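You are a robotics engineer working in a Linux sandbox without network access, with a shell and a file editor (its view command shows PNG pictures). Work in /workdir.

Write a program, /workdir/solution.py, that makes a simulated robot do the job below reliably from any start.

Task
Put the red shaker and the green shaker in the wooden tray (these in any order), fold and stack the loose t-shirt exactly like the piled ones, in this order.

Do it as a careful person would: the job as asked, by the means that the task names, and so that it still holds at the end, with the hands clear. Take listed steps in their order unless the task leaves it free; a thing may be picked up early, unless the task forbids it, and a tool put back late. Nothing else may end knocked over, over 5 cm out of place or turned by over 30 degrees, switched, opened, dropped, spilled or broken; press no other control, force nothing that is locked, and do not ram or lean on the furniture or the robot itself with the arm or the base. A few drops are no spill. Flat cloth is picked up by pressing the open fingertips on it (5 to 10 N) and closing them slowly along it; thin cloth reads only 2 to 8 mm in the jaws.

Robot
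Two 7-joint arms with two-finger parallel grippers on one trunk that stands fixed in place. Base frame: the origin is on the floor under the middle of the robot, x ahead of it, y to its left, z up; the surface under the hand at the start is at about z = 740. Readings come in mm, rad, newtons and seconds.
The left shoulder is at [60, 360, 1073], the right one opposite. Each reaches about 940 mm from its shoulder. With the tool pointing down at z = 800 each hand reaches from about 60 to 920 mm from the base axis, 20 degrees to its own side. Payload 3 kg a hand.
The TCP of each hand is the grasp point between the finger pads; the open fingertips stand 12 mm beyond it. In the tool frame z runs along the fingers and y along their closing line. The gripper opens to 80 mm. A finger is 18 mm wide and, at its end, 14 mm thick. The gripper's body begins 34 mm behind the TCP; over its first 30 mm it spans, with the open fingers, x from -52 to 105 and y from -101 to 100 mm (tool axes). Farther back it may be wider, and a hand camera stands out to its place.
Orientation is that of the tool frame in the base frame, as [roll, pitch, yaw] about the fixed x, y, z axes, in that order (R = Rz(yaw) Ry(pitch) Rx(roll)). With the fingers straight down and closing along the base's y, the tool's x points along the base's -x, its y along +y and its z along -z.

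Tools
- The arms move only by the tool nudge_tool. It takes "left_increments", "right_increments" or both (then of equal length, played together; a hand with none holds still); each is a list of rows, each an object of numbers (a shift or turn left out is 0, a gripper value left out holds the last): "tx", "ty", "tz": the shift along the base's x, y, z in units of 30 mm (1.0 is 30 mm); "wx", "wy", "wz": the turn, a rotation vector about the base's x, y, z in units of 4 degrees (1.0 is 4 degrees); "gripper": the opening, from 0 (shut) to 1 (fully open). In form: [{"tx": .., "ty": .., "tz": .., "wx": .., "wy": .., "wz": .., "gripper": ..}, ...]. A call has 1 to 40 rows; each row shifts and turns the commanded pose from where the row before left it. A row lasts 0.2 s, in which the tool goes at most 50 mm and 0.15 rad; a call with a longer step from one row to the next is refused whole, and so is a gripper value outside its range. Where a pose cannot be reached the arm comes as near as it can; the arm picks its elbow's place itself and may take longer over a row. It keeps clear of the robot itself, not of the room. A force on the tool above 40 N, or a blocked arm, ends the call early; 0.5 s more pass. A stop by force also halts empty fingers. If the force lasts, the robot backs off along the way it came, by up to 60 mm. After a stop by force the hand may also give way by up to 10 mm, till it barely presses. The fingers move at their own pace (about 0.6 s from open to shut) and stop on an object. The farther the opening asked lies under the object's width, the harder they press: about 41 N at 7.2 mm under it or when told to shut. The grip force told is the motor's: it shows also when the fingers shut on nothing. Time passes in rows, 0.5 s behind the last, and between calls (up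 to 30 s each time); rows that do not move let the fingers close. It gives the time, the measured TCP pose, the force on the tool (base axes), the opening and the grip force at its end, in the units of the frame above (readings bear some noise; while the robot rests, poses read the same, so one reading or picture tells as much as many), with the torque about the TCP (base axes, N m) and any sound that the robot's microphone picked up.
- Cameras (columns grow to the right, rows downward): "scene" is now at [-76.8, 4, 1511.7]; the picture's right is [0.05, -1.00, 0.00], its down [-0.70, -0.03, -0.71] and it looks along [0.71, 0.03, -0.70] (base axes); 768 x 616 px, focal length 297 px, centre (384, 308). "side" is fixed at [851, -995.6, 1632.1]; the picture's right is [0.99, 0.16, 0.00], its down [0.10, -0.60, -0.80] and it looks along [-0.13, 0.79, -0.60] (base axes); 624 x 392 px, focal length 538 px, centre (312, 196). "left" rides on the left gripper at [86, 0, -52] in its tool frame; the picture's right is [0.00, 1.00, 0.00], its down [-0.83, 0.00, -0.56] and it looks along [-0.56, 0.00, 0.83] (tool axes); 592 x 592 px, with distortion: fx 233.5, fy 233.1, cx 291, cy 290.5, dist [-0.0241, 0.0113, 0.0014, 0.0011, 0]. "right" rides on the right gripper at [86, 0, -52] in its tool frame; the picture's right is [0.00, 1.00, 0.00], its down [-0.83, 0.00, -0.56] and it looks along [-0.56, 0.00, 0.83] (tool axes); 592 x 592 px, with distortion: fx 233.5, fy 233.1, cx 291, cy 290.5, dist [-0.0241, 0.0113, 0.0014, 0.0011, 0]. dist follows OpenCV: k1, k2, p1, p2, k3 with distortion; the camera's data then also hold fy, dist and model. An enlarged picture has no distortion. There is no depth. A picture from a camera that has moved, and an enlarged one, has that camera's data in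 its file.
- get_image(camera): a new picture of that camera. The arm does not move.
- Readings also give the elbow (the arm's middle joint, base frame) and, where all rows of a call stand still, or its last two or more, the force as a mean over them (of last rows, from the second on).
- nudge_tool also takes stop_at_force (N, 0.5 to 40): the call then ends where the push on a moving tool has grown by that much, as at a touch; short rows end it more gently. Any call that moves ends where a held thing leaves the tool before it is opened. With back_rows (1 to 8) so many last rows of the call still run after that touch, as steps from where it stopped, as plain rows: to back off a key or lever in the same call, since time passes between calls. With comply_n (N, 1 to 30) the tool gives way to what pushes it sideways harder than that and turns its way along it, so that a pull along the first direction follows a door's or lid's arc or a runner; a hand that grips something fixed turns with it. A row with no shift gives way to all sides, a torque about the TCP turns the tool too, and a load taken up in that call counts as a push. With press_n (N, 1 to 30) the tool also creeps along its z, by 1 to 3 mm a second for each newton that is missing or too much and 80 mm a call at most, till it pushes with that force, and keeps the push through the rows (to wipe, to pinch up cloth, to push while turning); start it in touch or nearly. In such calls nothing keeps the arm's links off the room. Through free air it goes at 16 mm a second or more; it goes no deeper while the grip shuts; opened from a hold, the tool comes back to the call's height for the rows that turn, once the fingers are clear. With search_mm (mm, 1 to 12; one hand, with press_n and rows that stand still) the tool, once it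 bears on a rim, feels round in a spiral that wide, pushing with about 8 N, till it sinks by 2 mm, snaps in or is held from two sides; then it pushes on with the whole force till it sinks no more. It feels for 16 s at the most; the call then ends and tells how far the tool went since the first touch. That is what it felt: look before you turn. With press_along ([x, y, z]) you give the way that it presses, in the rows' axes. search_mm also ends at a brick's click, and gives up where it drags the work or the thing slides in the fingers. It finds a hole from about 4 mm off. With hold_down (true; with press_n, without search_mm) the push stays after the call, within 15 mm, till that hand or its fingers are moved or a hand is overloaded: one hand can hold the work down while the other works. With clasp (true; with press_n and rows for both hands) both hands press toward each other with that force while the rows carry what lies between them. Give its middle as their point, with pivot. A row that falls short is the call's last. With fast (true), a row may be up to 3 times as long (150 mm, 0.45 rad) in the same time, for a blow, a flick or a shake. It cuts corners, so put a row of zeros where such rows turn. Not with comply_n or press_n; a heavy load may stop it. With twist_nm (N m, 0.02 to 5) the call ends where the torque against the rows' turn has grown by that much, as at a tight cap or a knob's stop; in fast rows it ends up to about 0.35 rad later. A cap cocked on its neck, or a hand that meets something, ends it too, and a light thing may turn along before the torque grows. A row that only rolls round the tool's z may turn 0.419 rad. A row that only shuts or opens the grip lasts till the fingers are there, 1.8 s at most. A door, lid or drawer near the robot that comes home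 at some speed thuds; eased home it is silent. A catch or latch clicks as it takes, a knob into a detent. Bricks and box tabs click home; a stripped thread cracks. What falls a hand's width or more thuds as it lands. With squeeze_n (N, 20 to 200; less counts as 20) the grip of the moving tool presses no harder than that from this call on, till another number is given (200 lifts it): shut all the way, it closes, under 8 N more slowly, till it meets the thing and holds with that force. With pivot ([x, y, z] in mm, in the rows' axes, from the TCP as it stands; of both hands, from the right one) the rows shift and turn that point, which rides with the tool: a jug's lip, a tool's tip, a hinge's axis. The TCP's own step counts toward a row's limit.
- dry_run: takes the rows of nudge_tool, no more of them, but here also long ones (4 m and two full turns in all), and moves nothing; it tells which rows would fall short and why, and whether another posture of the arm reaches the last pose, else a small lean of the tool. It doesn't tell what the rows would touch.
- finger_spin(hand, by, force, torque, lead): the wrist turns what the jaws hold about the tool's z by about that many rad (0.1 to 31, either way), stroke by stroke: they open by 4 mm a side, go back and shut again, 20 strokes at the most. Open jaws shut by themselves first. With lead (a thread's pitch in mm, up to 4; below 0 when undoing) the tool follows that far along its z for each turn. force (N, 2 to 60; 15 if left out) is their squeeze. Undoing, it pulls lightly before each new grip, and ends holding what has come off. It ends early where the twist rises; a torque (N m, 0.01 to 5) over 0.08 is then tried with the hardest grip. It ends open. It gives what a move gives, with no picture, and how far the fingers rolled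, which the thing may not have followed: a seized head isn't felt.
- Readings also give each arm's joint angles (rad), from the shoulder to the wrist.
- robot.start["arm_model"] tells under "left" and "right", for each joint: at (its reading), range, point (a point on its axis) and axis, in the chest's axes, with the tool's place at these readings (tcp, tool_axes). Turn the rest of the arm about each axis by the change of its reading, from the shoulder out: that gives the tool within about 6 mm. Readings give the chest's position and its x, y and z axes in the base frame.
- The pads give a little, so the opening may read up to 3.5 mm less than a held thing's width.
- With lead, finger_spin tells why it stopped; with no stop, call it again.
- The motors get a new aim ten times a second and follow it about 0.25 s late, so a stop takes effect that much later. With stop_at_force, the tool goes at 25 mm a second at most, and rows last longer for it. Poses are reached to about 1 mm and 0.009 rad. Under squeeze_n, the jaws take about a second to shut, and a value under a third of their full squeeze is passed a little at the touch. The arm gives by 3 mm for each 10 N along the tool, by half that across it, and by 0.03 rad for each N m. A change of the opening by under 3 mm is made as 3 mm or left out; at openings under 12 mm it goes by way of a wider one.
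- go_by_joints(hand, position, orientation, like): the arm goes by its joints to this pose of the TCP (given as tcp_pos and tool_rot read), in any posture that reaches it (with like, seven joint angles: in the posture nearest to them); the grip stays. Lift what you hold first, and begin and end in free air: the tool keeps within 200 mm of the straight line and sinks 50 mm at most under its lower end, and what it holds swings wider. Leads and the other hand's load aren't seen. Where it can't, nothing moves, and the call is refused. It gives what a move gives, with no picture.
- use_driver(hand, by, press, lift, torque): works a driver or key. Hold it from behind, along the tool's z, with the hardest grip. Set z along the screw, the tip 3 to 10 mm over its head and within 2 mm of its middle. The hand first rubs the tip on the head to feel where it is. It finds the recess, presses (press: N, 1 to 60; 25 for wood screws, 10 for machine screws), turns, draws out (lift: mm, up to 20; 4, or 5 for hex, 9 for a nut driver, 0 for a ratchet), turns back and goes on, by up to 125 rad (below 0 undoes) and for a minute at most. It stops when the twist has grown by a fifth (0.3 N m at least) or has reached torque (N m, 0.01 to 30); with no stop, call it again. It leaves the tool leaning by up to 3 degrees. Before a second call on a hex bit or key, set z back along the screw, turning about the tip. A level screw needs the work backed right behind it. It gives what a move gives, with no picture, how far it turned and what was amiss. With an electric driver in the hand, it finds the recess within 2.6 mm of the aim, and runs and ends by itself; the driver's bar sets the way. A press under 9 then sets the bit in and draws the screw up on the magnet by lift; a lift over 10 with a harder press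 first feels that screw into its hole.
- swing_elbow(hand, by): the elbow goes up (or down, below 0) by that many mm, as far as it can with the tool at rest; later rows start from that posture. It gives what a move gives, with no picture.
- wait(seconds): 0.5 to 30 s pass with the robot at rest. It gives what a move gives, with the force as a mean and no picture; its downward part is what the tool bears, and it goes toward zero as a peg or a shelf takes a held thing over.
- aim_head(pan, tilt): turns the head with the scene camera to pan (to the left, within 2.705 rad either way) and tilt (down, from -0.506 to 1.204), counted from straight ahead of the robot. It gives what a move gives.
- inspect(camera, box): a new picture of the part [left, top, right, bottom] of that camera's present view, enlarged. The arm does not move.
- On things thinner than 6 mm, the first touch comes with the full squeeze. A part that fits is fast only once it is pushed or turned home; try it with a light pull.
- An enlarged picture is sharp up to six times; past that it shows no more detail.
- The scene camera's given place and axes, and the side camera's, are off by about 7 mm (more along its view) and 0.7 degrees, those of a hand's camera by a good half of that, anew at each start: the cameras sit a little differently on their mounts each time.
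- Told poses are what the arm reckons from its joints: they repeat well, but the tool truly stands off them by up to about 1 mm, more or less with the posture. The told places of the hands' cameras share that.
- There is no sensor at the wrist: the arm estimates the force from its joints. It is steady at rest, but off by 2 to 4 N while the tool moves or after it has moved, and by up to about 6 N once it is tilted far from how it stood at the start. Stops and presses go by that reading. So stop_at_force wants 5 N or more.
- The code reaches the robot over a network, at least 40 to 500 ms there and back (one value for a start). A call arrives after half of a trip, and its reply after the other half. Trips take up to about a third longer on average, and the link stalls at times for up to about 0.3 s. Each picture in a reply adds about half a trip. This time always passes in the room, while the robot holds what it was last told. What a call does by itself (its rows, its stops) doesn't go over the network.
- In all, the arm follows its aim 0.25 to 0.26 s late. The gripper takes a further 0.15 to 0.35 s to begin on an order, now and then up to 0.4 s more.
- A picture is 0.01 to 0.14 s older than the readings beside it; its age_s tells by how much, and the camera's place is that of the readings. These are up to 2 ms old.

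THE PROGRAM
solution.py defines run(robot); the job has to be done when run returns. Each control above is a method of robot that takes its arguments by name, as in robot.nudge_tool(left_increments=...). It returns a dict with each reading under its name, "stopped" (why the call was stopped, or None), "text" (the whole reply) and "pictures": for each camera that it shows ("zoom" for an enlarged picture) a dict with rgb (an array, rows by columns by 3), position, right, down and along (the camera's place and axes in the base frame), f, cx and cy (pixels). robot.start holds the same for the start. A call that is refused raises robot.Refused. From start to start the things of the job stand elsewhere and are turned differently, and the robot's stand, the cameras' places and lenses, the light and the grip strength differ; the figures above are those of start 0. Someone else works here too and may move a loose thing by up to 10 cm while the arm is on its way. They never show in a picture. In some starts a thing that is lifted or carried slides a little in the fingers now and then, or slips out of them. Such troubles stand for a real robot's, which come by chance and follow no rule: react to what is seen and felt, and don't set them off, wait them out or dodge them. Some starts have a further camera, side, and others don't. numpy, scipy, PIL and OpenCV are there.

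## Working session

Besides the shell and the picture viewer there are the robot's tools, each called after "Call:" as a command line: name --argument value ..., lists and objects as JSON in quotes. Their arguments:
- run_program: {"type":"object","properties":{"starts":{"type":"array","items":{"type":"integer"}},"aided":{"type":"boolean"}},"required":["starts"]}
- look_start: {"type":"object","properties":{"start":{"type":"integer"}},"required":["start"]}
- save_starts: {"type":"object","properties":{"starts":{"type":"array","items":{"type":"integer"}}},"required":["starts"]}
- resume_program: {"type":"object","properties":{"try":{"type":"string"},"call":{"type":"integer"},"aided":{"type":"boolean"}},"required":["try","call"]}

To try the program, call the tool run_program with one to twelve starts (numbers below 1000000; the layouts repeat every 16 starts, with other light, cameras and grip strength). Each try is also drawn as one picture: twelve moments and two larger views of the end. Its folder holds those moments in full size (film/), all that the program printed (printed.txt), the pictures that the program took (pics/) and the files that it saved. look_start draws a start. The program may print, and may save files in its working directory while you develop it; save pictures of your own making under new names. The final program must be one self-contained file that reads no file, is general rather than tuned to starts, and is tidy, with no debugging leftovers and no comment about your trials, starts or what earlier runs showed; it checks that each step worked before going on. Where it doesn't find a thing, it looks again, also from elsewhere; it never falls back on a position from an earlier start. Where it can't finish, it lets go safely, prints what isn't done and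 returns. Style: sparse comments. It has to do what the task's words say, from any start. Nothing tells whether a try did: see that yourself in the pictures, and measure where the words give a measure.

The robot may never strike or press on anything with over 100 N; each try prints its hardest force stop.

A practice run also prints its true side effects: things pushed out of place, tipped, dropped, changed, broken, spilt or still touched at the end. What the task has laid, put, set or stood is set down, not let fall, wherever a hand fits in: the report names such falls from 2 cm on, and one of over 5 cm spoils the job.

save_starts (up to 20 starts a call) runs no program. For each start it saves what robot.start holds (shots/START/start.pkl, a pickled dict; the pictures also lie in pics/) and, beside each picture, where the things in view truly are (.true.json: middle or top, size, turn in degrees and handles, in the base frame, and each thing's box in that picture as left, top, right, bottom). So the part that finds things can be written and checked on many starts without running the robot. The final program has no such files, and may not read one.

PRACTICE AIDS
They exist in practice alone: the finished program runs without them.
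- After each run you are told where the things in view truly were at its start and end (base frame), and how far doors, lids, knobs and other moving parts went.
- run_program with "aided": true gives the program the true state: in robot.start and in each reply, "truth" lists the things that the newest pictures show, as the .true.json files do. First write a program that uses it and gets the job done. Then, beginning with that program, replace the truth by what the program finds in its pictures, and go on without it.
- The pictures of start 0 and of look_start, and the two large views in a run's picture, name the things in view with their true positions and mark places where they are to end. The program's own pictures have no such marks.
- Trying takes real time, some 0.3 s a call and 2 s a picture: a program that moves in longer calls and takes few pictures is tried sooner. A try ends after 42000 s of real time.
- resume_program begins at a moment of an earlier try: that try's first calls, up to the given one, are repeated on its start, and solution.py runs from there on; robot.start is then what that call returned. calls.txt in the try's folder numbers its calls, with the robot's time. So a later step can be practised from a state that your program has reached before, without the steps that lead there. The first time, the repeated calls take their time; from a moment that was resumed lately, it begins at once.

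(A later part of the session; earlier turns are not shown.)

```bash
cd /workdir; cat src/e_cloth.py src/g_job.py
```

```text
# ---------------------------------------------------------------- handling cloth

NORTH = math.pi / 2
NO_LEAN = np.zeros(2)
BARE_WITHIN = 0.9


def lean_apart(a, b):
    """How far hands at two places have to lean away from each other."""
    return np.interp(math.dist(a[:2], b[:2]), [190, 280], [0.35, 0.0])


class Cloth:
    """Looks at the shirt, pinches it, carries it and lets it go. A point is x, y and a height above the table."""

    def __init__(self, bench, tray):
        self.bench, self.arms, self.tray = bench, bench.arms, tray
        self.line, self.twist = NORTH, {'left': -math.pi, 'right': 0.0}
        self.pile = self.find_pile()
        right, self.left = self.measure_room()
        self.grid = Grid((bench.front + 2, right - 150), (bench.back + 20, self.left + 40), 2.0)

    def from_above(self, xy):
        """A picture from a hand's camera straight above a place."""
        arms = self.arms
        hand = min(HANDS, key=lambda h: np.linalg.norm(xy - arms.shoulder[h][:2]))
        outward = arms.bearing(hand, xy)
        p = pose(xy, self.bench.table + 380, outward - SIDE[hand] * 3.0, 0.45 * heading(outward))
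        p[:3] -= rotation(p).apply(HAND_CAMERA)
        arms.travel(hand, p)
        arms.play({'grip': {hand: FULL_OPENING}})
        picture = arms.picture(hand)
        arms.travel(hand, self.bench.parked(hand), splay=0.35)
        return picture

    def find_pile(self):
        xy = self.bench.pile_seen
        for aside in ((-70, 200), (-70, -170), (-170, 40), (30, 150)):
            pile = self.measure_pile(xy, (aside, (0, 0)))
            if pile and (np.abs(pile.half - PILE_HALF) < 15).all():
                return pile
            seen, _ = self.bench.garments(self.bench.overview())
            xy = (seen or pile).centre if seen or pile else xy
        raise Trouble('the pile was not found')

    def measure_pile(self, xy, views):
        """The pile near a place, from pictures taken at these offsets; None if it or its print does not show."""
        self.bench.park()
        blobs = [self.patch_at(self.from_above(xy + aside), xy) for aside in views]
        return Pile(blobs, self.bench.table) if all(b and len(printed_pixels(b)) > 30 for b in blobs) else None

    def patch_at(self, picture, xy):
        blobs = [b for b in picture.blobs(picture.colour('yellow'), self.bench.table + 35, 100)
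                 if b.area > 18000 and np.linalg.norm(b.centre - xy) < 140]
        return min(blobs, key=lambda b: np.linalg.norm(b.centre - xy), default=None)

    def measure_room(self):
        """From where to where along y the table is free beside the pile."""
        bench = self.bench
        bench.park()
        picture = bench.overview(left=720)
        bench.map_table(picture)
        grid = bench.grid
        cloth = grid.sample(picture, picture.colour('yellow'), bench.table) > 0.5
        cloth = ndimage.binary_dilation(cloth, iterations=15)
        x, y = grid.xy[:, 0, 0], grid.xy[0, :, 1]
        taken = (~(bench.bare | cloth))[(x > bench.front + 40) & (x < bench.front + 320)].mean(0) > 0.1
        right = self.pile.outline()[:, 1].max()
        return right, y[taken & (y > right + 600)].min(initial=right + 750)

    def shadow(self, picture, thing, height, level):
        box = [(a, b, z) for a, b in (thing.half + 16) * [[1, 1], [1, -1], [-1, 1], [-1, -1]] for z in (0, height)]
        seen = picture.onto_level(placed(box, thing.centre, thing.angle, self.bench.table), level)
        return self.grid.fill(cv2.convexHull(seen.astype(np.float32))[:, 0])

    def head_picture(self):
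        corners = [[*self.grid.xy[i, j], self.bench.table] for i in (0, -1) for j in (0, -1)]
        corners += [[*xy, self.bench.table] for xy in self.pile.centre + 190 * COMPASS]
        return self.arms.picture('scene', self.bench.head_view.box_round(corners))

    def covered(self, picture, level):
        mask = self.grid.sample(picture, picture.colour('yellow') | picture.colour('red'), level) > 0.5
        mask &= ~self.shadow(picture, self.pile, self.pile.height + 5, level)
        mask &= ~self.shadow(picture, self.tray, TRAY_HEIGHT + 15, level)
        return tidied(mask)

    def look(self, thickness=6.0, above=None):
        """The loose shirt's silhouette from the head, or from above a place; None if it does not show."""
        self.bench.park()
        picture = self.head_picture() if above is None else self.from_above(above)
        level = self.bench.table + thickness / 2
        self.pile.follow(self.patch_at(picture, self.pile.centre))
        printed = self.grid.sample(picture, picture.colour('red'), level) > 0.5
        return silhouette(self.grid, self.covered(picture, level), printed)

    def look_hanging(self):
        """The silhouette in the upright plane through both hands."""
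        (x, right), left, top = self.tip('right'), self.tip('left')[1], self.arms.aim['left'][2]
        grid = Grid((self.bench.table + 4, right - 90), (top + 30, left + 70), 2.0)
        corners = [[x, grid.xy[i, j, 1], grid.xy[i, j, 0]] for i in (0, -1) for j in (0, -1)]
        picture = self.arms.picture('scene', self.bench.head_view.box_round(corners)).upright()
        yellow, red = (grid.sample(picture, picture.colour(c), -x) > 0.5 for c in ('yellow', 'red'))
        red &= (grid.xy[..., 0] > top - 190) & (grid.xy[..., 1] > right + 50)
        return silhouette(grid, tidied(yellow | red), red)

    def footprint(self, shape):
        """The silhouette without what only seems covered, behind high folds."""
        bench, arms = self.bench, self.arms
        yaw = arms.bearing('left', shape.centre) - 0.95 * math.pi
        arms.travel('left', bench.leant('left', pose(shape.centre, bench.table + 300, yaw)))
        arms.play({'grip': {'left': FULL_OPENING}})
        picture = arms.picture('left')
        usable = np.ones(picture.light.shape)
        usable[int(picture.centre[1] + 0.22 * picture.focal[1]):] = 0
        bare = ~self.covered(picture, bench.table + 3) & (self.grid.sample(picture, usable, bench.table + 3) > 0.99)
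        return silhouette(self.grid, ndimage.binary_opening(shape.mask & ~bare, iterations=2), np.zeros_like(bare))

    def at(self, hand, point, yaw, lean):
        """The pose with the fingertips at a point."""
        p = pose(point, self.bench.touch[hand] + point[2], yaw, lean)
        along = rotation(p).apply([0, 0, 1])
        p[:3] -= FINGERTIP * (along + [0, 0, 1]) - [0, 0, 6 * math.hypot(*along[:2])]
        return p

    def tip(self, hand):
        p = self.arms.aim[hand]
        return p[:2] + FINGERTIP * rotation(p).apply([0, 0, 1])[:2]

    def span(self):
        return math.dist(self.tip('left'), self.tip('right'))

    def middle(self):
        return (self.tip('left') + self.tip('right')) / 2

    def hits(self, p):
        hull = p[:3] + rotation(p).apply(HAND_HULL)
        floor = np.full(len(hull), 8.0)
        for thing, height in ((self.pile, self.pile.height + 7), (self.tray, TRAY_HEIGHT + 20)):
            floor[(np.abs(relative(hull, thing.centre, thing.angle)) < thing.half + 12).all(1)] = height
            fingers_over = (np.abs(relative(p, thing.centre, thing.angle)) < thing.half + 28).all()
            if fingers_over and p[2] < self.bench.table + height:
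                return True
        floor[hull[:, 1] > self.left] = 130
        floor[hull[:, 0] > self.bench.back] = 170
        return bool((hull[:, 2] < self.bench.table + floor).any())

    def carrying(self, hand, point, yaw, lean=NO_LEAN):
        """The pose for holding cloth at a point, leant outward as far as the reach asks and the room allows."""
        outward, p = heading(self.arms.bearing(hand, point)), self.at(hand, point, yaw, lean)
        for more in np.arange(0.05, 0.9, 0.05):
            further = self.at(hand, point, yaw, lean + more * outward)
            if self.arms.slack(hand, p) >= 12 or self.hits(further) or np.linalg.norm(further[4:]) > 0.95:
                break
            p = further
        return p

    def touching(self, hand, xy, yaw, least=None, turns=(0.0, 0.2, -0.2, 0.4, -0.4), height=0.0):
        """A pose with both fingertips down, leant by at least so much towards the yaw; None if there is none."""
        outward = heading(self.arms.bearing(hand, xy))
        options = [(abs(turn) + 0.7 * abs(lean - (least or 0.0)) + 3 * askew, turn, lean, askew)
                   for turn in turns for lean in np.arange(-0.6, 0.61, 0.05) for askew in (0.0, 0.08)
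                   if least is None or lean > least - 0.03]
        for _, turn, lean, askew in sorted(options):
            across = leftward(heading(yaw + turn))
            p = self.at(hand, [*xy, height], yaw + turn,
                        lean * heading(yaw + turn) + askew * np.sign(across @ outward) * across)
            if self.arms.slack(hand, p) >= 8 and not self.hits(p):
                return p
        return None

    def pair_poses(self, sites):
        """Poses for pinching at two places, with the fingers closing across the line between them."""
        line = NORTH + wrap(angle_of(sites['left'] - sites['right']) - NORTH)
        apart = lean_apart(*sites.values())
        turns = (0.0, 0.12, -0.12) if apart > 0.33 else (0.0, 0.2, -0.2, 0.4, -0.4, 0.7, -0.7)
        poses = {h: self.touching(h, sites[h], line - math.pi * (h == 'left'), apart or None, turns) for h in HANDS}
        return poses if -0.3 < line < 3.3 and all(p is not None for p in poses.values()) else None

    def pinch(self, poses, openings, thickness=None, least=0.0, press=7, strokes=1):
        """Pinches the cloth, and again more widely where less than the least thickness is caught.
        Gives the openings that took it, or None."""
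        arms = self.arms
        crowded = len(poses) == 2 and math.dist(poses['left'][:2], poses['right'][:2]) < 400
        for h, p in poses.items():
            arms.travel(h, shifted(p, (0, 110 * SIDE[h] * crowded), 160))
        way = [{**{h: shifted(p, z=90) for h, p in poses.items()}, 'grip': openings}]
        hands = poses
        for retries in (2, 1, 0):
            if not (self.lower(hands, way, thickness) and self.close(hands, openings, press, strokes)):
                return None
            hands = {h: p for h, p in poses.items() if arms.opening(h) < least}
            if not (hands and retries and self.holds(poses)):
                break
            openings = {h: min(opening + 12 * (h in hands), FULL_OPENING) for h, opening in openings.items()}
            way = [{'grip': dict.fromkeys(hands, 22)}, {h: shifted(p, z=38) for h, p in hands.items()},
                   {'grip': {h: openings[h] for h in hands}}]
        return openings if self.holds(poses) else None

    def lower(self, poses, way, thickness):
        def above(height):
            return {h: shifted(p, z=height) for h, p in poses.items()}

        if thickness is None:
            stopped = self.arms.play(*way, above(35))
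            self.arms.play(above(-4), stop_at_force=6)
        else:
            stopped = self.arms.play(*way, above(thickness + 25), {**above(thickness + 1), 'speed': 60})
        log('down', hs(self.arms, *poses))  # DEV
        off = [self.arms.measured(h, 0.0) - p for h, p in poses.items()]
        return not stopped and all(np.linalg.norm(d[:2]) < 7 and (thickness is None or d[2] < thickness + 12)
                                   for d in off)

    def close(self, poses, openings, press, strokes):
        """Presses on the cloth and shuts the fingers. On the bare table they would jam, so there they rise first."""
        arms = self.arms
        if arms.play({**{h: arms.aim[h] for h in poses}, 'rows': 6}, press_n=press):
            return False
        log('pressed', {h: round(arms.aim[h][2] - p[2], 1) for h, p in poses.items()}, hs(arms, *poses))  # DEV
        bare = [h for h, p in poses.items() if arms.aim[h][2] - p[2] < BARE_WITHIN]
        if bare:
            arms.play({h: shifted(arms.aim[h], z=4.5) for h in bare}, {'rows': 1}, {'grip': dict.fromkeys(bare, 0)},
                      {'rows': 1}, squeeze_n=60)
        hands = [h for h in poses if h not in bare]
        steps = [{'grip': {h: max(13.0, openings[h] * (1 - k / strokes)) for h in hands}} for k in range(1, strokes)]
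        last = [{'grip': dict.fromkeys(hands, 0)}, {'rows': 1}]
        stopped = hands and arms.play({h: arms.aim[h] for h in hands}, *steps, *last, press_n=press,
                                      squeeze_n=200 if steps else 60)
        if stopped and 'force' not in stopped:
            stopped = arms.play(*last, press_n=press)
        log('shut', bare, hs(arms, *poses))  # DEV
        return not stopped

    def holds(self, hands=HANDS):
        return all(self.arms.shut[h] and 0.15 < self.arms.opening(h) < 25 for h in hands)

    def join(self):
        """From here on the hands turn with the line between them."""
        self.line = NORTH + wrap(angle_of(self.tip('left') - self.tip('right')) - NORTH)
        self.twist = {h: self.arms.aim[h][3] - self.line for h in HANDS}

    def both(self, points, line, tilt=NO_LEAN, **more):
        """The step that takes both hands to these points."""
        apart = lean_apart(*points.values()) * heading(line)
        return {**{h: self.carrying(h, points[h], line + self.twist[h], tilt - SIDE[h] * apart) for h in HANDS}, **more}

    def level(self, middle, line, span, height, **more):
        return self.both({h: [*(middle + SIDE[h] * span / 2 * heading(line)), height] for h in HANDS}, line, **more)

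    def reaches(self, step):
        return all(self.arms.slack(h, step[h]) >= 6 for h in HANDS if h in step)

    def carry(self, *steps, hands=HANDS, **options):
        """Gives whether the steps were played to their end with the cloth still held."""
        return not self.arms.play(*steps, **options) and self.holds(hands)

    def let_go(self, sweep=(0.0, 0.0), opening=30, hands=HANDS):
        """Opens the fingers and wipes the pinched pleat over in that direction."""
        arms, sweep = self.arms, np.asarray(sweep)
        arms.play({'grip': dict.fromkeys(hands, opening)}, {'rows': 1},
                  {**{h: shifted(arms.aim[h], sweep, 2) for h in hands}, 'speed': 80},
                  {**{h: shifted(arms.aim[h], 1.3 * sweep, 70) for h in hands}, 'speed': 180}, squeeze_n=200)


# ---------------------------------------------------------------- the job

def run(robot):
    bench = Bench(robot)
    shakers, shirt = ShakerStep(bench), None
    outside, stacked = ['red', 'green'], False
    try:
        bench.survey()
        outside = shakers.run()
        log('left over', outside)  # DEV
        if not outside:
            shirt = ShirtStep(bench, shakers.tray)
            shirt.run()
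            stacked = True
            outside = shakers.run()
    except (Trouble, robot.Refused, ValueError) as trouble:
        log(traceback.format_exc())  # DEV
        print('Stopped:', trouble)
        if shirt and not stacked:
            shirt.put_down()
        shakers.put_down()
    bench.park()
    for colour in outside:
        print(f'Not done: the {colour} shaker is not seen in the tray.')
    if not stacked:
        print('Not done: the t-shirt is not folded and stacked.')
    if shirt: finale(shirt)  # DEV
```

```bash
cd /workdir; cat src/f_shirt.py
```

```text
# ---------------------------------------------------------------- the shirt

HANG = 520.0
HOLD_SPAN = 383.0
SMALL_BITE, HEM_BITE, STRIP_BITE = 26.0, 44.0, 54.0
FOLD_TAKES = 15.0


class ShirtStep:
    """Spreads the shirt, lays it face up on both its sides with the collar to the right, and folds it onto the pile.
    Along the shirt, the left hand holds the hem and the right hand the shoulder."""

    def __init__(self, bench, tray):
        self.bench, self.arms, self.cloth = bench, bench.arms, Cloth(bench, tray)
        self.pile = self.cloth.pile
        self.length = 2 * self.pile.half[0] + COLLAR_RISE + FOLD_TAKES
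        # Hem and shoulders unroll a little on the way to the pile, so they are folded in further.
        self.widths = {'left': 2 * self.pile.half[1] - 13, 'right': 2 * self.pile.half[1] - 14}
        self.expected, self.pushed, self.leeway, self.liked = None, 0.0, 0.0, np.array([-45.0, 0.0])
        log('pile', self.pile.centre, self.pile.angle, self.pile.half, self.pile.height, 'room', self.right(), self.cloth.left, 'mark', self.pile.mark)  # DEV

    def right(self):
        return self.pile.outline()[:, 1].max()

    def run(self):
        tried = []
        for _ in range(40):
            shape = self.find()
            sides, opened = self.study(shape)
            if opened and tried.count('side') < 3 and (poses := self.side_hold(sides[0])):
                tried.append('side')
                if self.lay_from_side(poses) and self.stack():
                    return self.push_back()
            elif tried.count('hem') < 2 and 'side' not in tried and (poses := self.hem_hold(sides)):
                tried.append('hem')
                self.lay_from_hem(poses)
            elif tried in ([], ['sleeves']) and (poses := self.sleeve_hold(sides)):
                tried.append('sleeves')
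                self.lay_out(poses, dict.fromkeys(HANDS, 38), 460)
            else:
                tried = []
                self.spread(*self.first_hold(shape, sides))
            self.put_down()
        self.push_back()
        raise Trouble('the t-shirt could not be folded neatly')

    def study(self, shape):
        """What shows of both sides, and whether the shirt lies open with the collar to the right."""
        fit = self.expected and shape.area > 85000 and fit_pattern(shape, self.expected)
        opened, self.expected = bool(fit) and fit.score > 400, None
        if not opened:
            fit = fit_pattern(shape)
            opened = fit.score > 1150 and abs(wrap(fit.angle + NORTH)) < 0.4
        show(fit, 'opened' if opened else 'any')  # DEV
        return [Side(fit, k, opened) for k in (1, -1) if fit.score > 400], opened

    def find(self):
        cloth = self.cloth
        for _ in range(3):
            shape = cloth.look() or cloth.look(above=self.free_middle())
            if shape:
                return shape
            self.take_off_pile()
            self.put_down()
        raise Trouble('the loose t-shirt was not found')

    def free_middle(self):
        return np.array([max(self.bench.front + 180, 520), (self.right() + self.cloth.left) / 2 - 40])

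    def put_down(self):
        """Lowers what a hand may still hold onto the free table and opens."""
        cloth, arms = self.cloth, self.arms
        holding = [h for h in HANDS if cloth.holds([h])]
        high = max((arms.aim[h][2] - self.bench.table for h in holding), default=0)
        if high > 55:
            rest = {h: self.bench.parked(h) for h in HANDS if h not in holding}
            arms.play({h: shifted(p, z=max(0.0, self.bench.table + 280 - p[2])) for h, p in arms.aim.items()})
            spots = {h: self.free_middle() + [0, 0 if rest else 150 * SIDE[h]] for h in holding}
            for z in (max(high, 280), 45):
                arms.play({**rest, **{h: cloth.carrying(h, [*xy, z], -SIDE[h] * NORTH) for h, xy in spots.items()}})
        low = [h for h in HANDS if arms.shut[h] or arms.aim[h][2] < self.bench.table + 60]
        if low:
            cloth.let_go(opening=60, hands=low)

    def first_hold(self, shape, sides):
        """Where the left hand takes the shirt. Best is a corner of the hem, as the opposite sleeve then
        hangs lowest; else an end that stands out, each time rather on another side."""
        places = [(s.hem.place((20, s.k * 133)), s.hem.angle + math.pi) for s in sides if s.hem]
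        known = len(places)
        if not places:
            shape = self.cloth.footprint(shape) or shape
        self.liked = leftward(self.liked)
        tips = sorted(shape.tips(),
                      key=lambda t: -self.liked @ unit(t[0] - shape.centre) - math.dist(t[0], shape.centre))
        log('tips', [t[0].round() for t in tips], 'known', [p[0].round() for p in places])  # DEV
        places += [(xy - 22 * way, angle_of(way)) for xy, way in tips] + [(shape.centre, math.pi)]
        for k, (xy, way) in enumerate(places):
            bearing = self.arms.bearing('left', xy)
            yaw = bearing - math.pi * (math.cos(way - bearing) > 0)
            p = self.cloth.touching('left', xy, yaw, turns=(0.0, 0.2, 0.4))
            if p is not None:
                return p, 34 if k < known else 50
        raise Trouble('the t-shirt is out of reach')

    def spread(self, first, bite):
        """Hangs the shirt from one hand and trails it across the table. Then lifts it by both ends and lays it out."""
        cloth, arms = self.cloth, self.arms
        if not cloth.pinch({'left': first}, {'left': bite}):
            return
        x, y = max(self.bench.front + 150, 500), max(self.right() + 85, -300)
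        end = np.array([x, min(y + HANG, cloth.left - 115)])
        if not cloth.carry({'left': shifted(arms.aim['left'], z=50), 'speed': 130},
                           {'left': cloth.carrying('left', [x, y, HANG], -NORTH)}, {'rows': 2},
                           {'left': cloth.carrying('left', [*end, 24], -NORTH), 'speed': 200}, hands=['left']):
            return
        cloth.let_go(opening=40, hands=['left'])
        trail = cloth.look(12)
        tips = sorted(trail.tips() if trail else [], key=lambda t: -math.dist(t[0], end))
        log('ends', end, [t[0].round() for t in tips])  # DEV
        options = (cloth.pair_poses({'left': end, 'right': xy - 14 * way})
                   for xy, way in tips[:2] if math.dist(xy, end) > 260)
        if poses := next(filter(None, options), None):
            self.lay_out(poses, {'left': min(bite + 2, 46), 'right': 40}, 490)

    def lay_out(self, poses, bites, longest, height=370, depth=325):
        """Lifts the shirt with both hands, pulls it taut and lays it down away from the robot."""
        cloth, arms, bench = self.cloth, self.arms, self.bench
        if not cloth.pinch(poses, bites, 6):
            return
        cloth.join()
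        end = np.array([max(bench.front + depth, 385 + depth), max(self.right() + 70, -345)])
        while cloth.tray.room(end) > -60:
            end += (0, 10) if end[1] + 630 < cloth.left else (-10, 0)
        end[1] += 235
        begin, middle, span = np.array([max(end[0] - 345, 370), end[1]]), cloth.middle(), cloth.span() - 3
        if not cloth.carry(cloth.level(middle, cloth.line, span, 60, speed=150),
                           cloth.level((middle + begin) / 2, (cloth.line + NORTH) / 2, max(span, 220), 0.7 * height),
                           cloth.level(begin, NORTH, max(span, 220), height)):
            return
        arms.play(cloth.level(begin, NORTH, longest, height), stop_at_force=5)
        log('taut', span, '->', cloth.span(), hs(arms, *HANDS))  # DEV
        span = 0.96 * cloth.span()
        if cloth.holds() and cloth.carry(cloth.level(begin, NORTH, span, height - 60), {'rows': 1},
                                         cloth.level(end, NORTH, span, 18, speed=200)):
            cloth.let_go((10.0, 0.0), 40)

    def either_way(self, sites):
        """Poses at two places, whichever hand reaches which."""
        if len(sites) < 2 or any(xy is None for xy in sites) or math.dist(*sites) < 200:
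            return None
        return self.cloth.pair_poses(dict(zip(HANDS, sites))) or self.cloth.pair_poses(dict(zip(HANDS, sites[::-1])))

    def sleeve_hold(self, sides):
        """Poses at the ends of both sleeves. From there the hem hangs straight."""
        return self.either_way([s.sleeve() for s in sides])

    def hem_hold(self, sides):
        """Poses at both corners of the hem. From there the collar and the shoulders hang straight."""
        return self.either_way([s.hem.site((15, s.k * 133)) for s in sides if s.hem])

    def hem_way(self, span, height):
        """The line of the hands and the steps of a lay from the hem towards the left, cut down till the arms reach.
        Where it has to lean far, the right hand ends higher."""
        cloth = self.cloth
        x = max(self.bench.front + 12, 400) + span / 2
        options = (0.1, 0.0, -0.08), (10, 25, 40, 60), (55, 30), (1.09, 1.04), (height, 425)
        for line, low, gap, slope, top in itertools.product(*options):
            end = np.array([x, min(max(self.right() + gap, -140) + slope * (NECK[0] - 25), cloth.left - 142)])
            run, across = slope * (top - 10) * heading(line + NORTH), span / 2 * heading(line)
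            steps = [cloth.level(end - run, line, span, top),
                     cloth.level(end - run / 2, line, span, top / 2 + 5, speed=200),
                     cloth.both({'left': [*(end + across), 10], 'right': [*(end - across), low]}, line, speed=200)]
            if all(map(cloth.reaches, steps)):
                break
        log('hem way', line, low, gap, slope, top, end - run, end, steps[2]['right'])  # DEV
        return line, steps

    def lay_from_hem(self, poses, height=460):
        """Lifts the shirt by its hem, turns it and lays it down with the collar to the right."""
        cloth = self.cloth
        if not cloth.pinch(poses, dict.fromkeys(HANDS, 30), 5, least=1.75):
            return
        cloth.join()
        middle, span = cloth.middle(), cloth.span() + 6
        line, (high, *down) = self.hem_way(span, height)
        begin = (high['left'] + high['right'])[:2] / 2
        above = np.array([begin[0] - 60, middle[1]])
        lift = cloth.level(middle, cloth.line, span, 50, speed=140)
        turn = [cloth.level(v[:2], v[2], span, height)
                for v in np.linspace([*above, cloth.line], [*begin, line], 4)[:-1]]
        if cloth.carry(lift, turn[0], {'rows': 4}, *turn[1:], high, {'rows': 3}, *down):
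            log('hem down', hs(self.arms, *HANDS))  # DEV
            self.expected = cloth.middle() + 15 * heading(line + NORTH), line - NORTH
            cloth.let_go(16 * heading(line + NORTH))

    def side_hold(self, side):
        """Poses on the far side's fold line, at the shoulder and at the hem."""
        top, shoulder, hem = side.collar or side.shoulder, self.widths['right'] / 2 - 4, self.widths['left'] / 2 - 10
        return top and side.hem and self.cloth.pair_poses(
            {'right': top.site((shoulder_line(shoulder) - 18, shoulder)), 'left': side.hem.site((15, hem))})

    def lay_from_side(self, poses):
        """Lifts the shirt on a fold line, so that this side hangs behind. If it hangs well, with the print in front,
        folds it on the other side too and gives True; else lays it out, turned over, for the next hold."""
        cloth, arms, bench = self.cloth, self.arms, self.bench
        bites = cloth.pinch(poses, {'right': SMALL_BITE, 'left': HEM_BITE}, 4, least=1.75)
        if not bites:
            return False
        cloth.join()
        middle, span = cloth.middle(), cloth.span() + 2
        y = max(self.right() + max(55, self.push_needed() + 25), -290) + 232
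        edge = max(bench.front + 45, 470)
        height = self.widths['right'] / 2 + SLEEVE[1] + 17
        above = np.array([edge + height - self.widths['right'] + 37, y])
        if not cloth.carry(cloth.level(middle, cloth.line, span, 50, speed=140),
                           cloth.level((middle + above) / 2, (cloth.line + NORTH) / 2, span, 0.75 * height),
                           cloth.level(above, NORTH, span, height), {'rows': 1}):
            return False
        taut = max(span - 2, HOLD_SPAN) + 12
        arms.play(cloth.level(above, NORTH, taut, height, speed=15), {'rows': 2}, stop_at_force=7)
        log('stretched', span - 2, '->', cloth.span(), bites, hs(arms, *HANDS))  # DEV
        span = cloth.span() - 1
        if not cloth.holds():
            return False
        if self.hangs_well(height):
            return self.fold_sides(edge, y, span, bites)
        end = np.array([max(bench.front + 33, 400), y])
        begins = (cloth.level(end + [ahead, 0], NORTH, span, height)
                  for ahead in np.arange(min(height + 30, bench.back - 40 - end[0]), 0, -10))
        begin = next(filter(cloth.reaches, begins), {})
        if cloth.carry(begin, {'rows': 2}, cloth.level(end, NORTH, span, 9, speed=200)):
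            cloth.let_go((-22.0, 0.0))
            self.expected = end + [85, span / 2 + 5], -NORTH
        return False

    def hangs_well(self, height):
        shape = self.cloth.look_hanging()
        if not shape:
            return False
        hem, shoulder = (self.widths[h] / 2 for h in HANDS)
        origin = (self.bench.table + height + 15 - hem, self.cloth.tip('left')[1] + 15)
        fit = Fit(shape, origin, -NORTH, joined(folded_half(hem, shoulder), HALF_PATTERN))
        show(fit, 'hanging')  # DEV
        log('hanging print', len(shape.printed), fit.local(shape.printed.mean(0)) if len(shape.printed) else '', 'holds', fit.local([[self.bench.table + height, self.cloth.tip(h)[1]] for h in HANDS]).round().tolist(), 'beyond %.0f' % fit.beyond.max(), 'low edge', np.array([fit.edge(1, -1, a, a + 50) for a in (10, 90, 170)]))  # DEV
        return (len(shape.printed) > 0 and fit.score > 950
                and abs(fit.local(shape.printed.mean(0))[1]) < 17)

    def fold_sides(self, edge, y, span, bites):
        """Lays the hanging side down towards the robot, then the rest back over it, so that it folds at x = edge."""
        ways = {}
        for hand in HANDS:
            w = self.widths[hand] - (bites[hand] - SMALL_BITE) / 2
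            way = ((-0.594 * w - 8, 0.655 * w), (-33, w - 35), (5, w - 35), (0.55 * w, 0.45 * w + 5), (w - 5, 12))
            ways[hand] = [(edge + x, y + SIDE[hand] * span / 2, z) for x, z in way]
        steps = [self.cloth.both(dict(zip(ways, points)), NORTH, speed=150) for points in zip(*ways.values())]
        if not self.cloth.carry(*steps):
            return False
        self.cloth.let_go((22.0, 0.0))
        return True

    def find_strip(self):
        """The shirt with both sides folded in, if it is straight and has the print in its middle."""
        shape = self.cloth.look(16)
        if not shape or not len(shape.printed):
            return None
        half = folded_half(self.widths['left'] / 2 + 3, self.widths['right'] / 2)
        fit = max((Fit(shape, shape.centre - 205 * heading(angle), angle, joined(half, half))
                   for angle in -NORTH + np.linspace(-0.3, 0.3, 7)), key=lambda f: f.score)
        show(fit, 'strip')  # DEV
        log('widths', [(a, np.round(fit.edge(1, -1, a, a + 50)), np.round(fit.edge(1, 1, a, a + 50))) for a in range(10, 350, 55)], 'ends', fit.edge(0, -1, -60, 60), fit.edge(0, 1, -60, 60), 'print', fit.local(shape.printed.mean(0)), 'beyond %.0f' % fit.beyond.max())  # DEV
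        centred = abs(fit.local(shape.printed.mean(0))[1] - self.pile.mark[1]) < 25
        return fit if centred and fit.score > 950 and fit.beyond.max() < 28 else None

    def over_pile(self, drag, span=135.0, bite=STRIP_BITE, shift=0.0):
        """The steps at the beginning and at the end of the lay onto the pile."""
        pile, way, hang = self.pile, heading(self.pile.angle), self.length - bite / 2
        end = pile.centre + shift * leftward(way) - (pile.half[0] + 11.5 - bite / 2) * way
        line = pile.angle + NORTH
        return (self.cloth.level(end + (hang + drag) * way, line, span, pile.height + hang + 5, speed=150),
                self.cloth.level(end, line, span, pile.height + 25, tilt=0.35 * way, speed=130))

    def push_needed(self):
        """How far the pile has to go to the left for both hands to reach over it."""
        for shift in range(0, 250, 10):
            if all(map(self.cloth.reaches, self.over_pile(30, shift=shift))):
                return shift + 10 if shift else 0
        raise Trouble('the pile is out of reach')

    def push_pile(self, shift, lean):
        """Pushes the lowest shirt sideways with the open fingers, and the pile with it."""
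        cloth, arms, pile = self.cloth, self.arms, self.pile
        way = np.sign(shift) * leftward(heading(pile.angle))
        touch = pile.centre - (pile.half[1] + 14) * way
        before, after = (cloth.at('right', [*(touch + go * way), 9], angle_of(-way), lean * way)
                         for go in (-16, abs(shift)))
        self.bench.park()
        arms.travel('right', shifted(before, z=150))
        stopped = arms.play({'right': shifted(before, z=75), 'grip': {'right': FULL_OPENING}})
        if not stopped and not arms.play({'right': before}, stop_at_force=8):
            arms.play({'right': after}, stop_at_force=15)
        log('pushed', shift, stopped, arms.aim['right'] - after, hs(arms, 'right'))  # DEV
        was, back = pile.centre, shifted(arms.aim['right'], -16 * way)
        pile.centre = was + max(0.0, (cloth.tip('right') - touch) @ way) * way
        arms.play({'right': back, 'speed': 60}, {'right': shifted(back, -30 * way, 150)})
        pile.follow(cloth.patch_at(cloth.from_above(pile.centre), pile.centre), 0.0, 9.0)
        self.pushed += (pile.centre - was) @ leftward(heading(pile.angle))

    def push_back(self):
        for _ in range(3):
            if self.pushed > 30:
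                self.push_pile(-self.pushed, 0.72)
        log('pushed back', self.pushed)  # DEV

    def pinch_strip(self, fit):
        along = NECK[0] - self.length
        edges = {h: fit.edge(1, SIDE[h], along - 30, along + 30) - SIDE[h] * 27 for h in HANDS}
        sites = {h: fit.place((along, edge)) for h, edge in edges.items()}
        poses = edges['left'] - edges['right'] > 105 and self.cloth.pair_poses(sites)
        return poses and self.cloth.pinch(poses, dict.fromkeys(HANDS, STRIP_BITE), 7, least=4.3, press=9, strokes=8)

    def stack(self):
        """Lifts the strip across its middle and lays it on the pile with the collar's half on top."""
        cloth = self.cloth
        fit = bites = None
        for _ in range(5):
            fit = self.find_strip()
            if not fit:
                break
            if _ == 0: top_view(self, fit.shape.centre)  # DEV
            if shift := self.push_needed():
                self.push_pile(shift, 0.45)
            elif bites := self.pinch_strip(fit):
                break
            self.put_down()
        if not bites:
            return False
        cloth.join()
        middle, span, way = cloth.middle(), cloth.span() + 9, heading(fit.angle)
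        bite = np.mean(list(bites.values()))
        drag = next((d for d in range(50, 0, -5) if cloth.reaches(self.over_pile(d, span, bite)[0])), 0)
        begin, end = self.over_pile(drag, span, bite)
        # Lifting towards the collar drags the hem's half along, which keeps its flaps shut.
        peel = [cloth.level(middle + go * way, cloth.line, span, z, speed=speed)
                for go, z, speed in ((0, 40, 100), (50, 140, 150), (130, 205, 150))]
        start = [*(middle + 130 * way), cloth.line]
        goal = [*((begin['left'] + begin['right'])[:2] / 2), self.pile.angle + NORTH]
        turn = [cloth.level(v[:2], v[2], span, self.pile.height + self.length, speed=150)
                for v in np.linspace(start, goal, 5)[1:-1]]
        log('stacking drag', drag, 'span', span, bites)  # DEV
        if not cloth.carry(*peel, *turn, begin, {'rows': 2}):
            return False
        state(self, 'hang')  # DEV
        if not cloth.carry(end):
            return False
        log('on pile', hs(self.arms, *HANDS))  # DEV
        cloth.let_go(-24 * heading(self.pile.angle), 34)
        stack = cloth.measure_pile(self.pile.centre, ((-35, 110), (-35, -110)))
        zoom(self.bench, 'scene', self.pile.centre); zoom(self.bench, 'side', self.pile.centre)  # DEV
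        if stack and self.is_neat(stack):
            self.pile = cloth.pile = stack
            return True
        self.leeway = min(self.leeway + 3, 6)
        self.take_off_pile()
        return False

    def is_neat(self, stack):
        """Whether the shirt lies on the pile, flat, with the print in its place and nothing standing out.
        Each side is measured in the picture taken straight above it."""
        pile = self.pile
        mark = relative(placed(stack.mark, stack.centre, stack.angle), pile.centre, pile.angle)
        left, right = (relative(b.picture.on_level(b.pixels, pile.table + pile.height + 15), pile.centre, pile.angle)
                       for b in stack.blobs)
        sides = np.array([left[:, 1].max(), -right[:, 1].min()]) - pile.half[1]
        ends = np.array([left[:, 0].max() - COLLAR_RISE, -left[:, 0].min()]) - pile.half[0]
        log('stack', relative(stack.centre, pile.centre, pile.angle), '%.2f' % (stack.angle - pile.angle), 'height', stack.height - pile.height, 'mark', mark - pile.mark, 'sides', sides, 'ends', ends)  # DEV
        return (10 < stack.height - pile.height < 40 + self.leeway and math.dist(mark, pile.mark) < 25 + self.leeway
                and np.abs(sides).max() < 21 + self.leeway and max(sides.sum(), *np.abs(ends)) < 26 + self.leeway)

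    def take_off_pile(self):
        cloth, pile = self.cloth, self.pile
        xy = pile.centre + 40 * heading(pile.angle)
        p = cloth.touching('right', xy, pile.angle + NORTH, height=pile.height + 8)
        if p is not None and cloth.pinch({'right': p}, {'right': 50}):
            cloth.carry({'right': cloth.carrying('right', [*xy, 470], p[3]), 'speed': 150}, hands=['right'])
```

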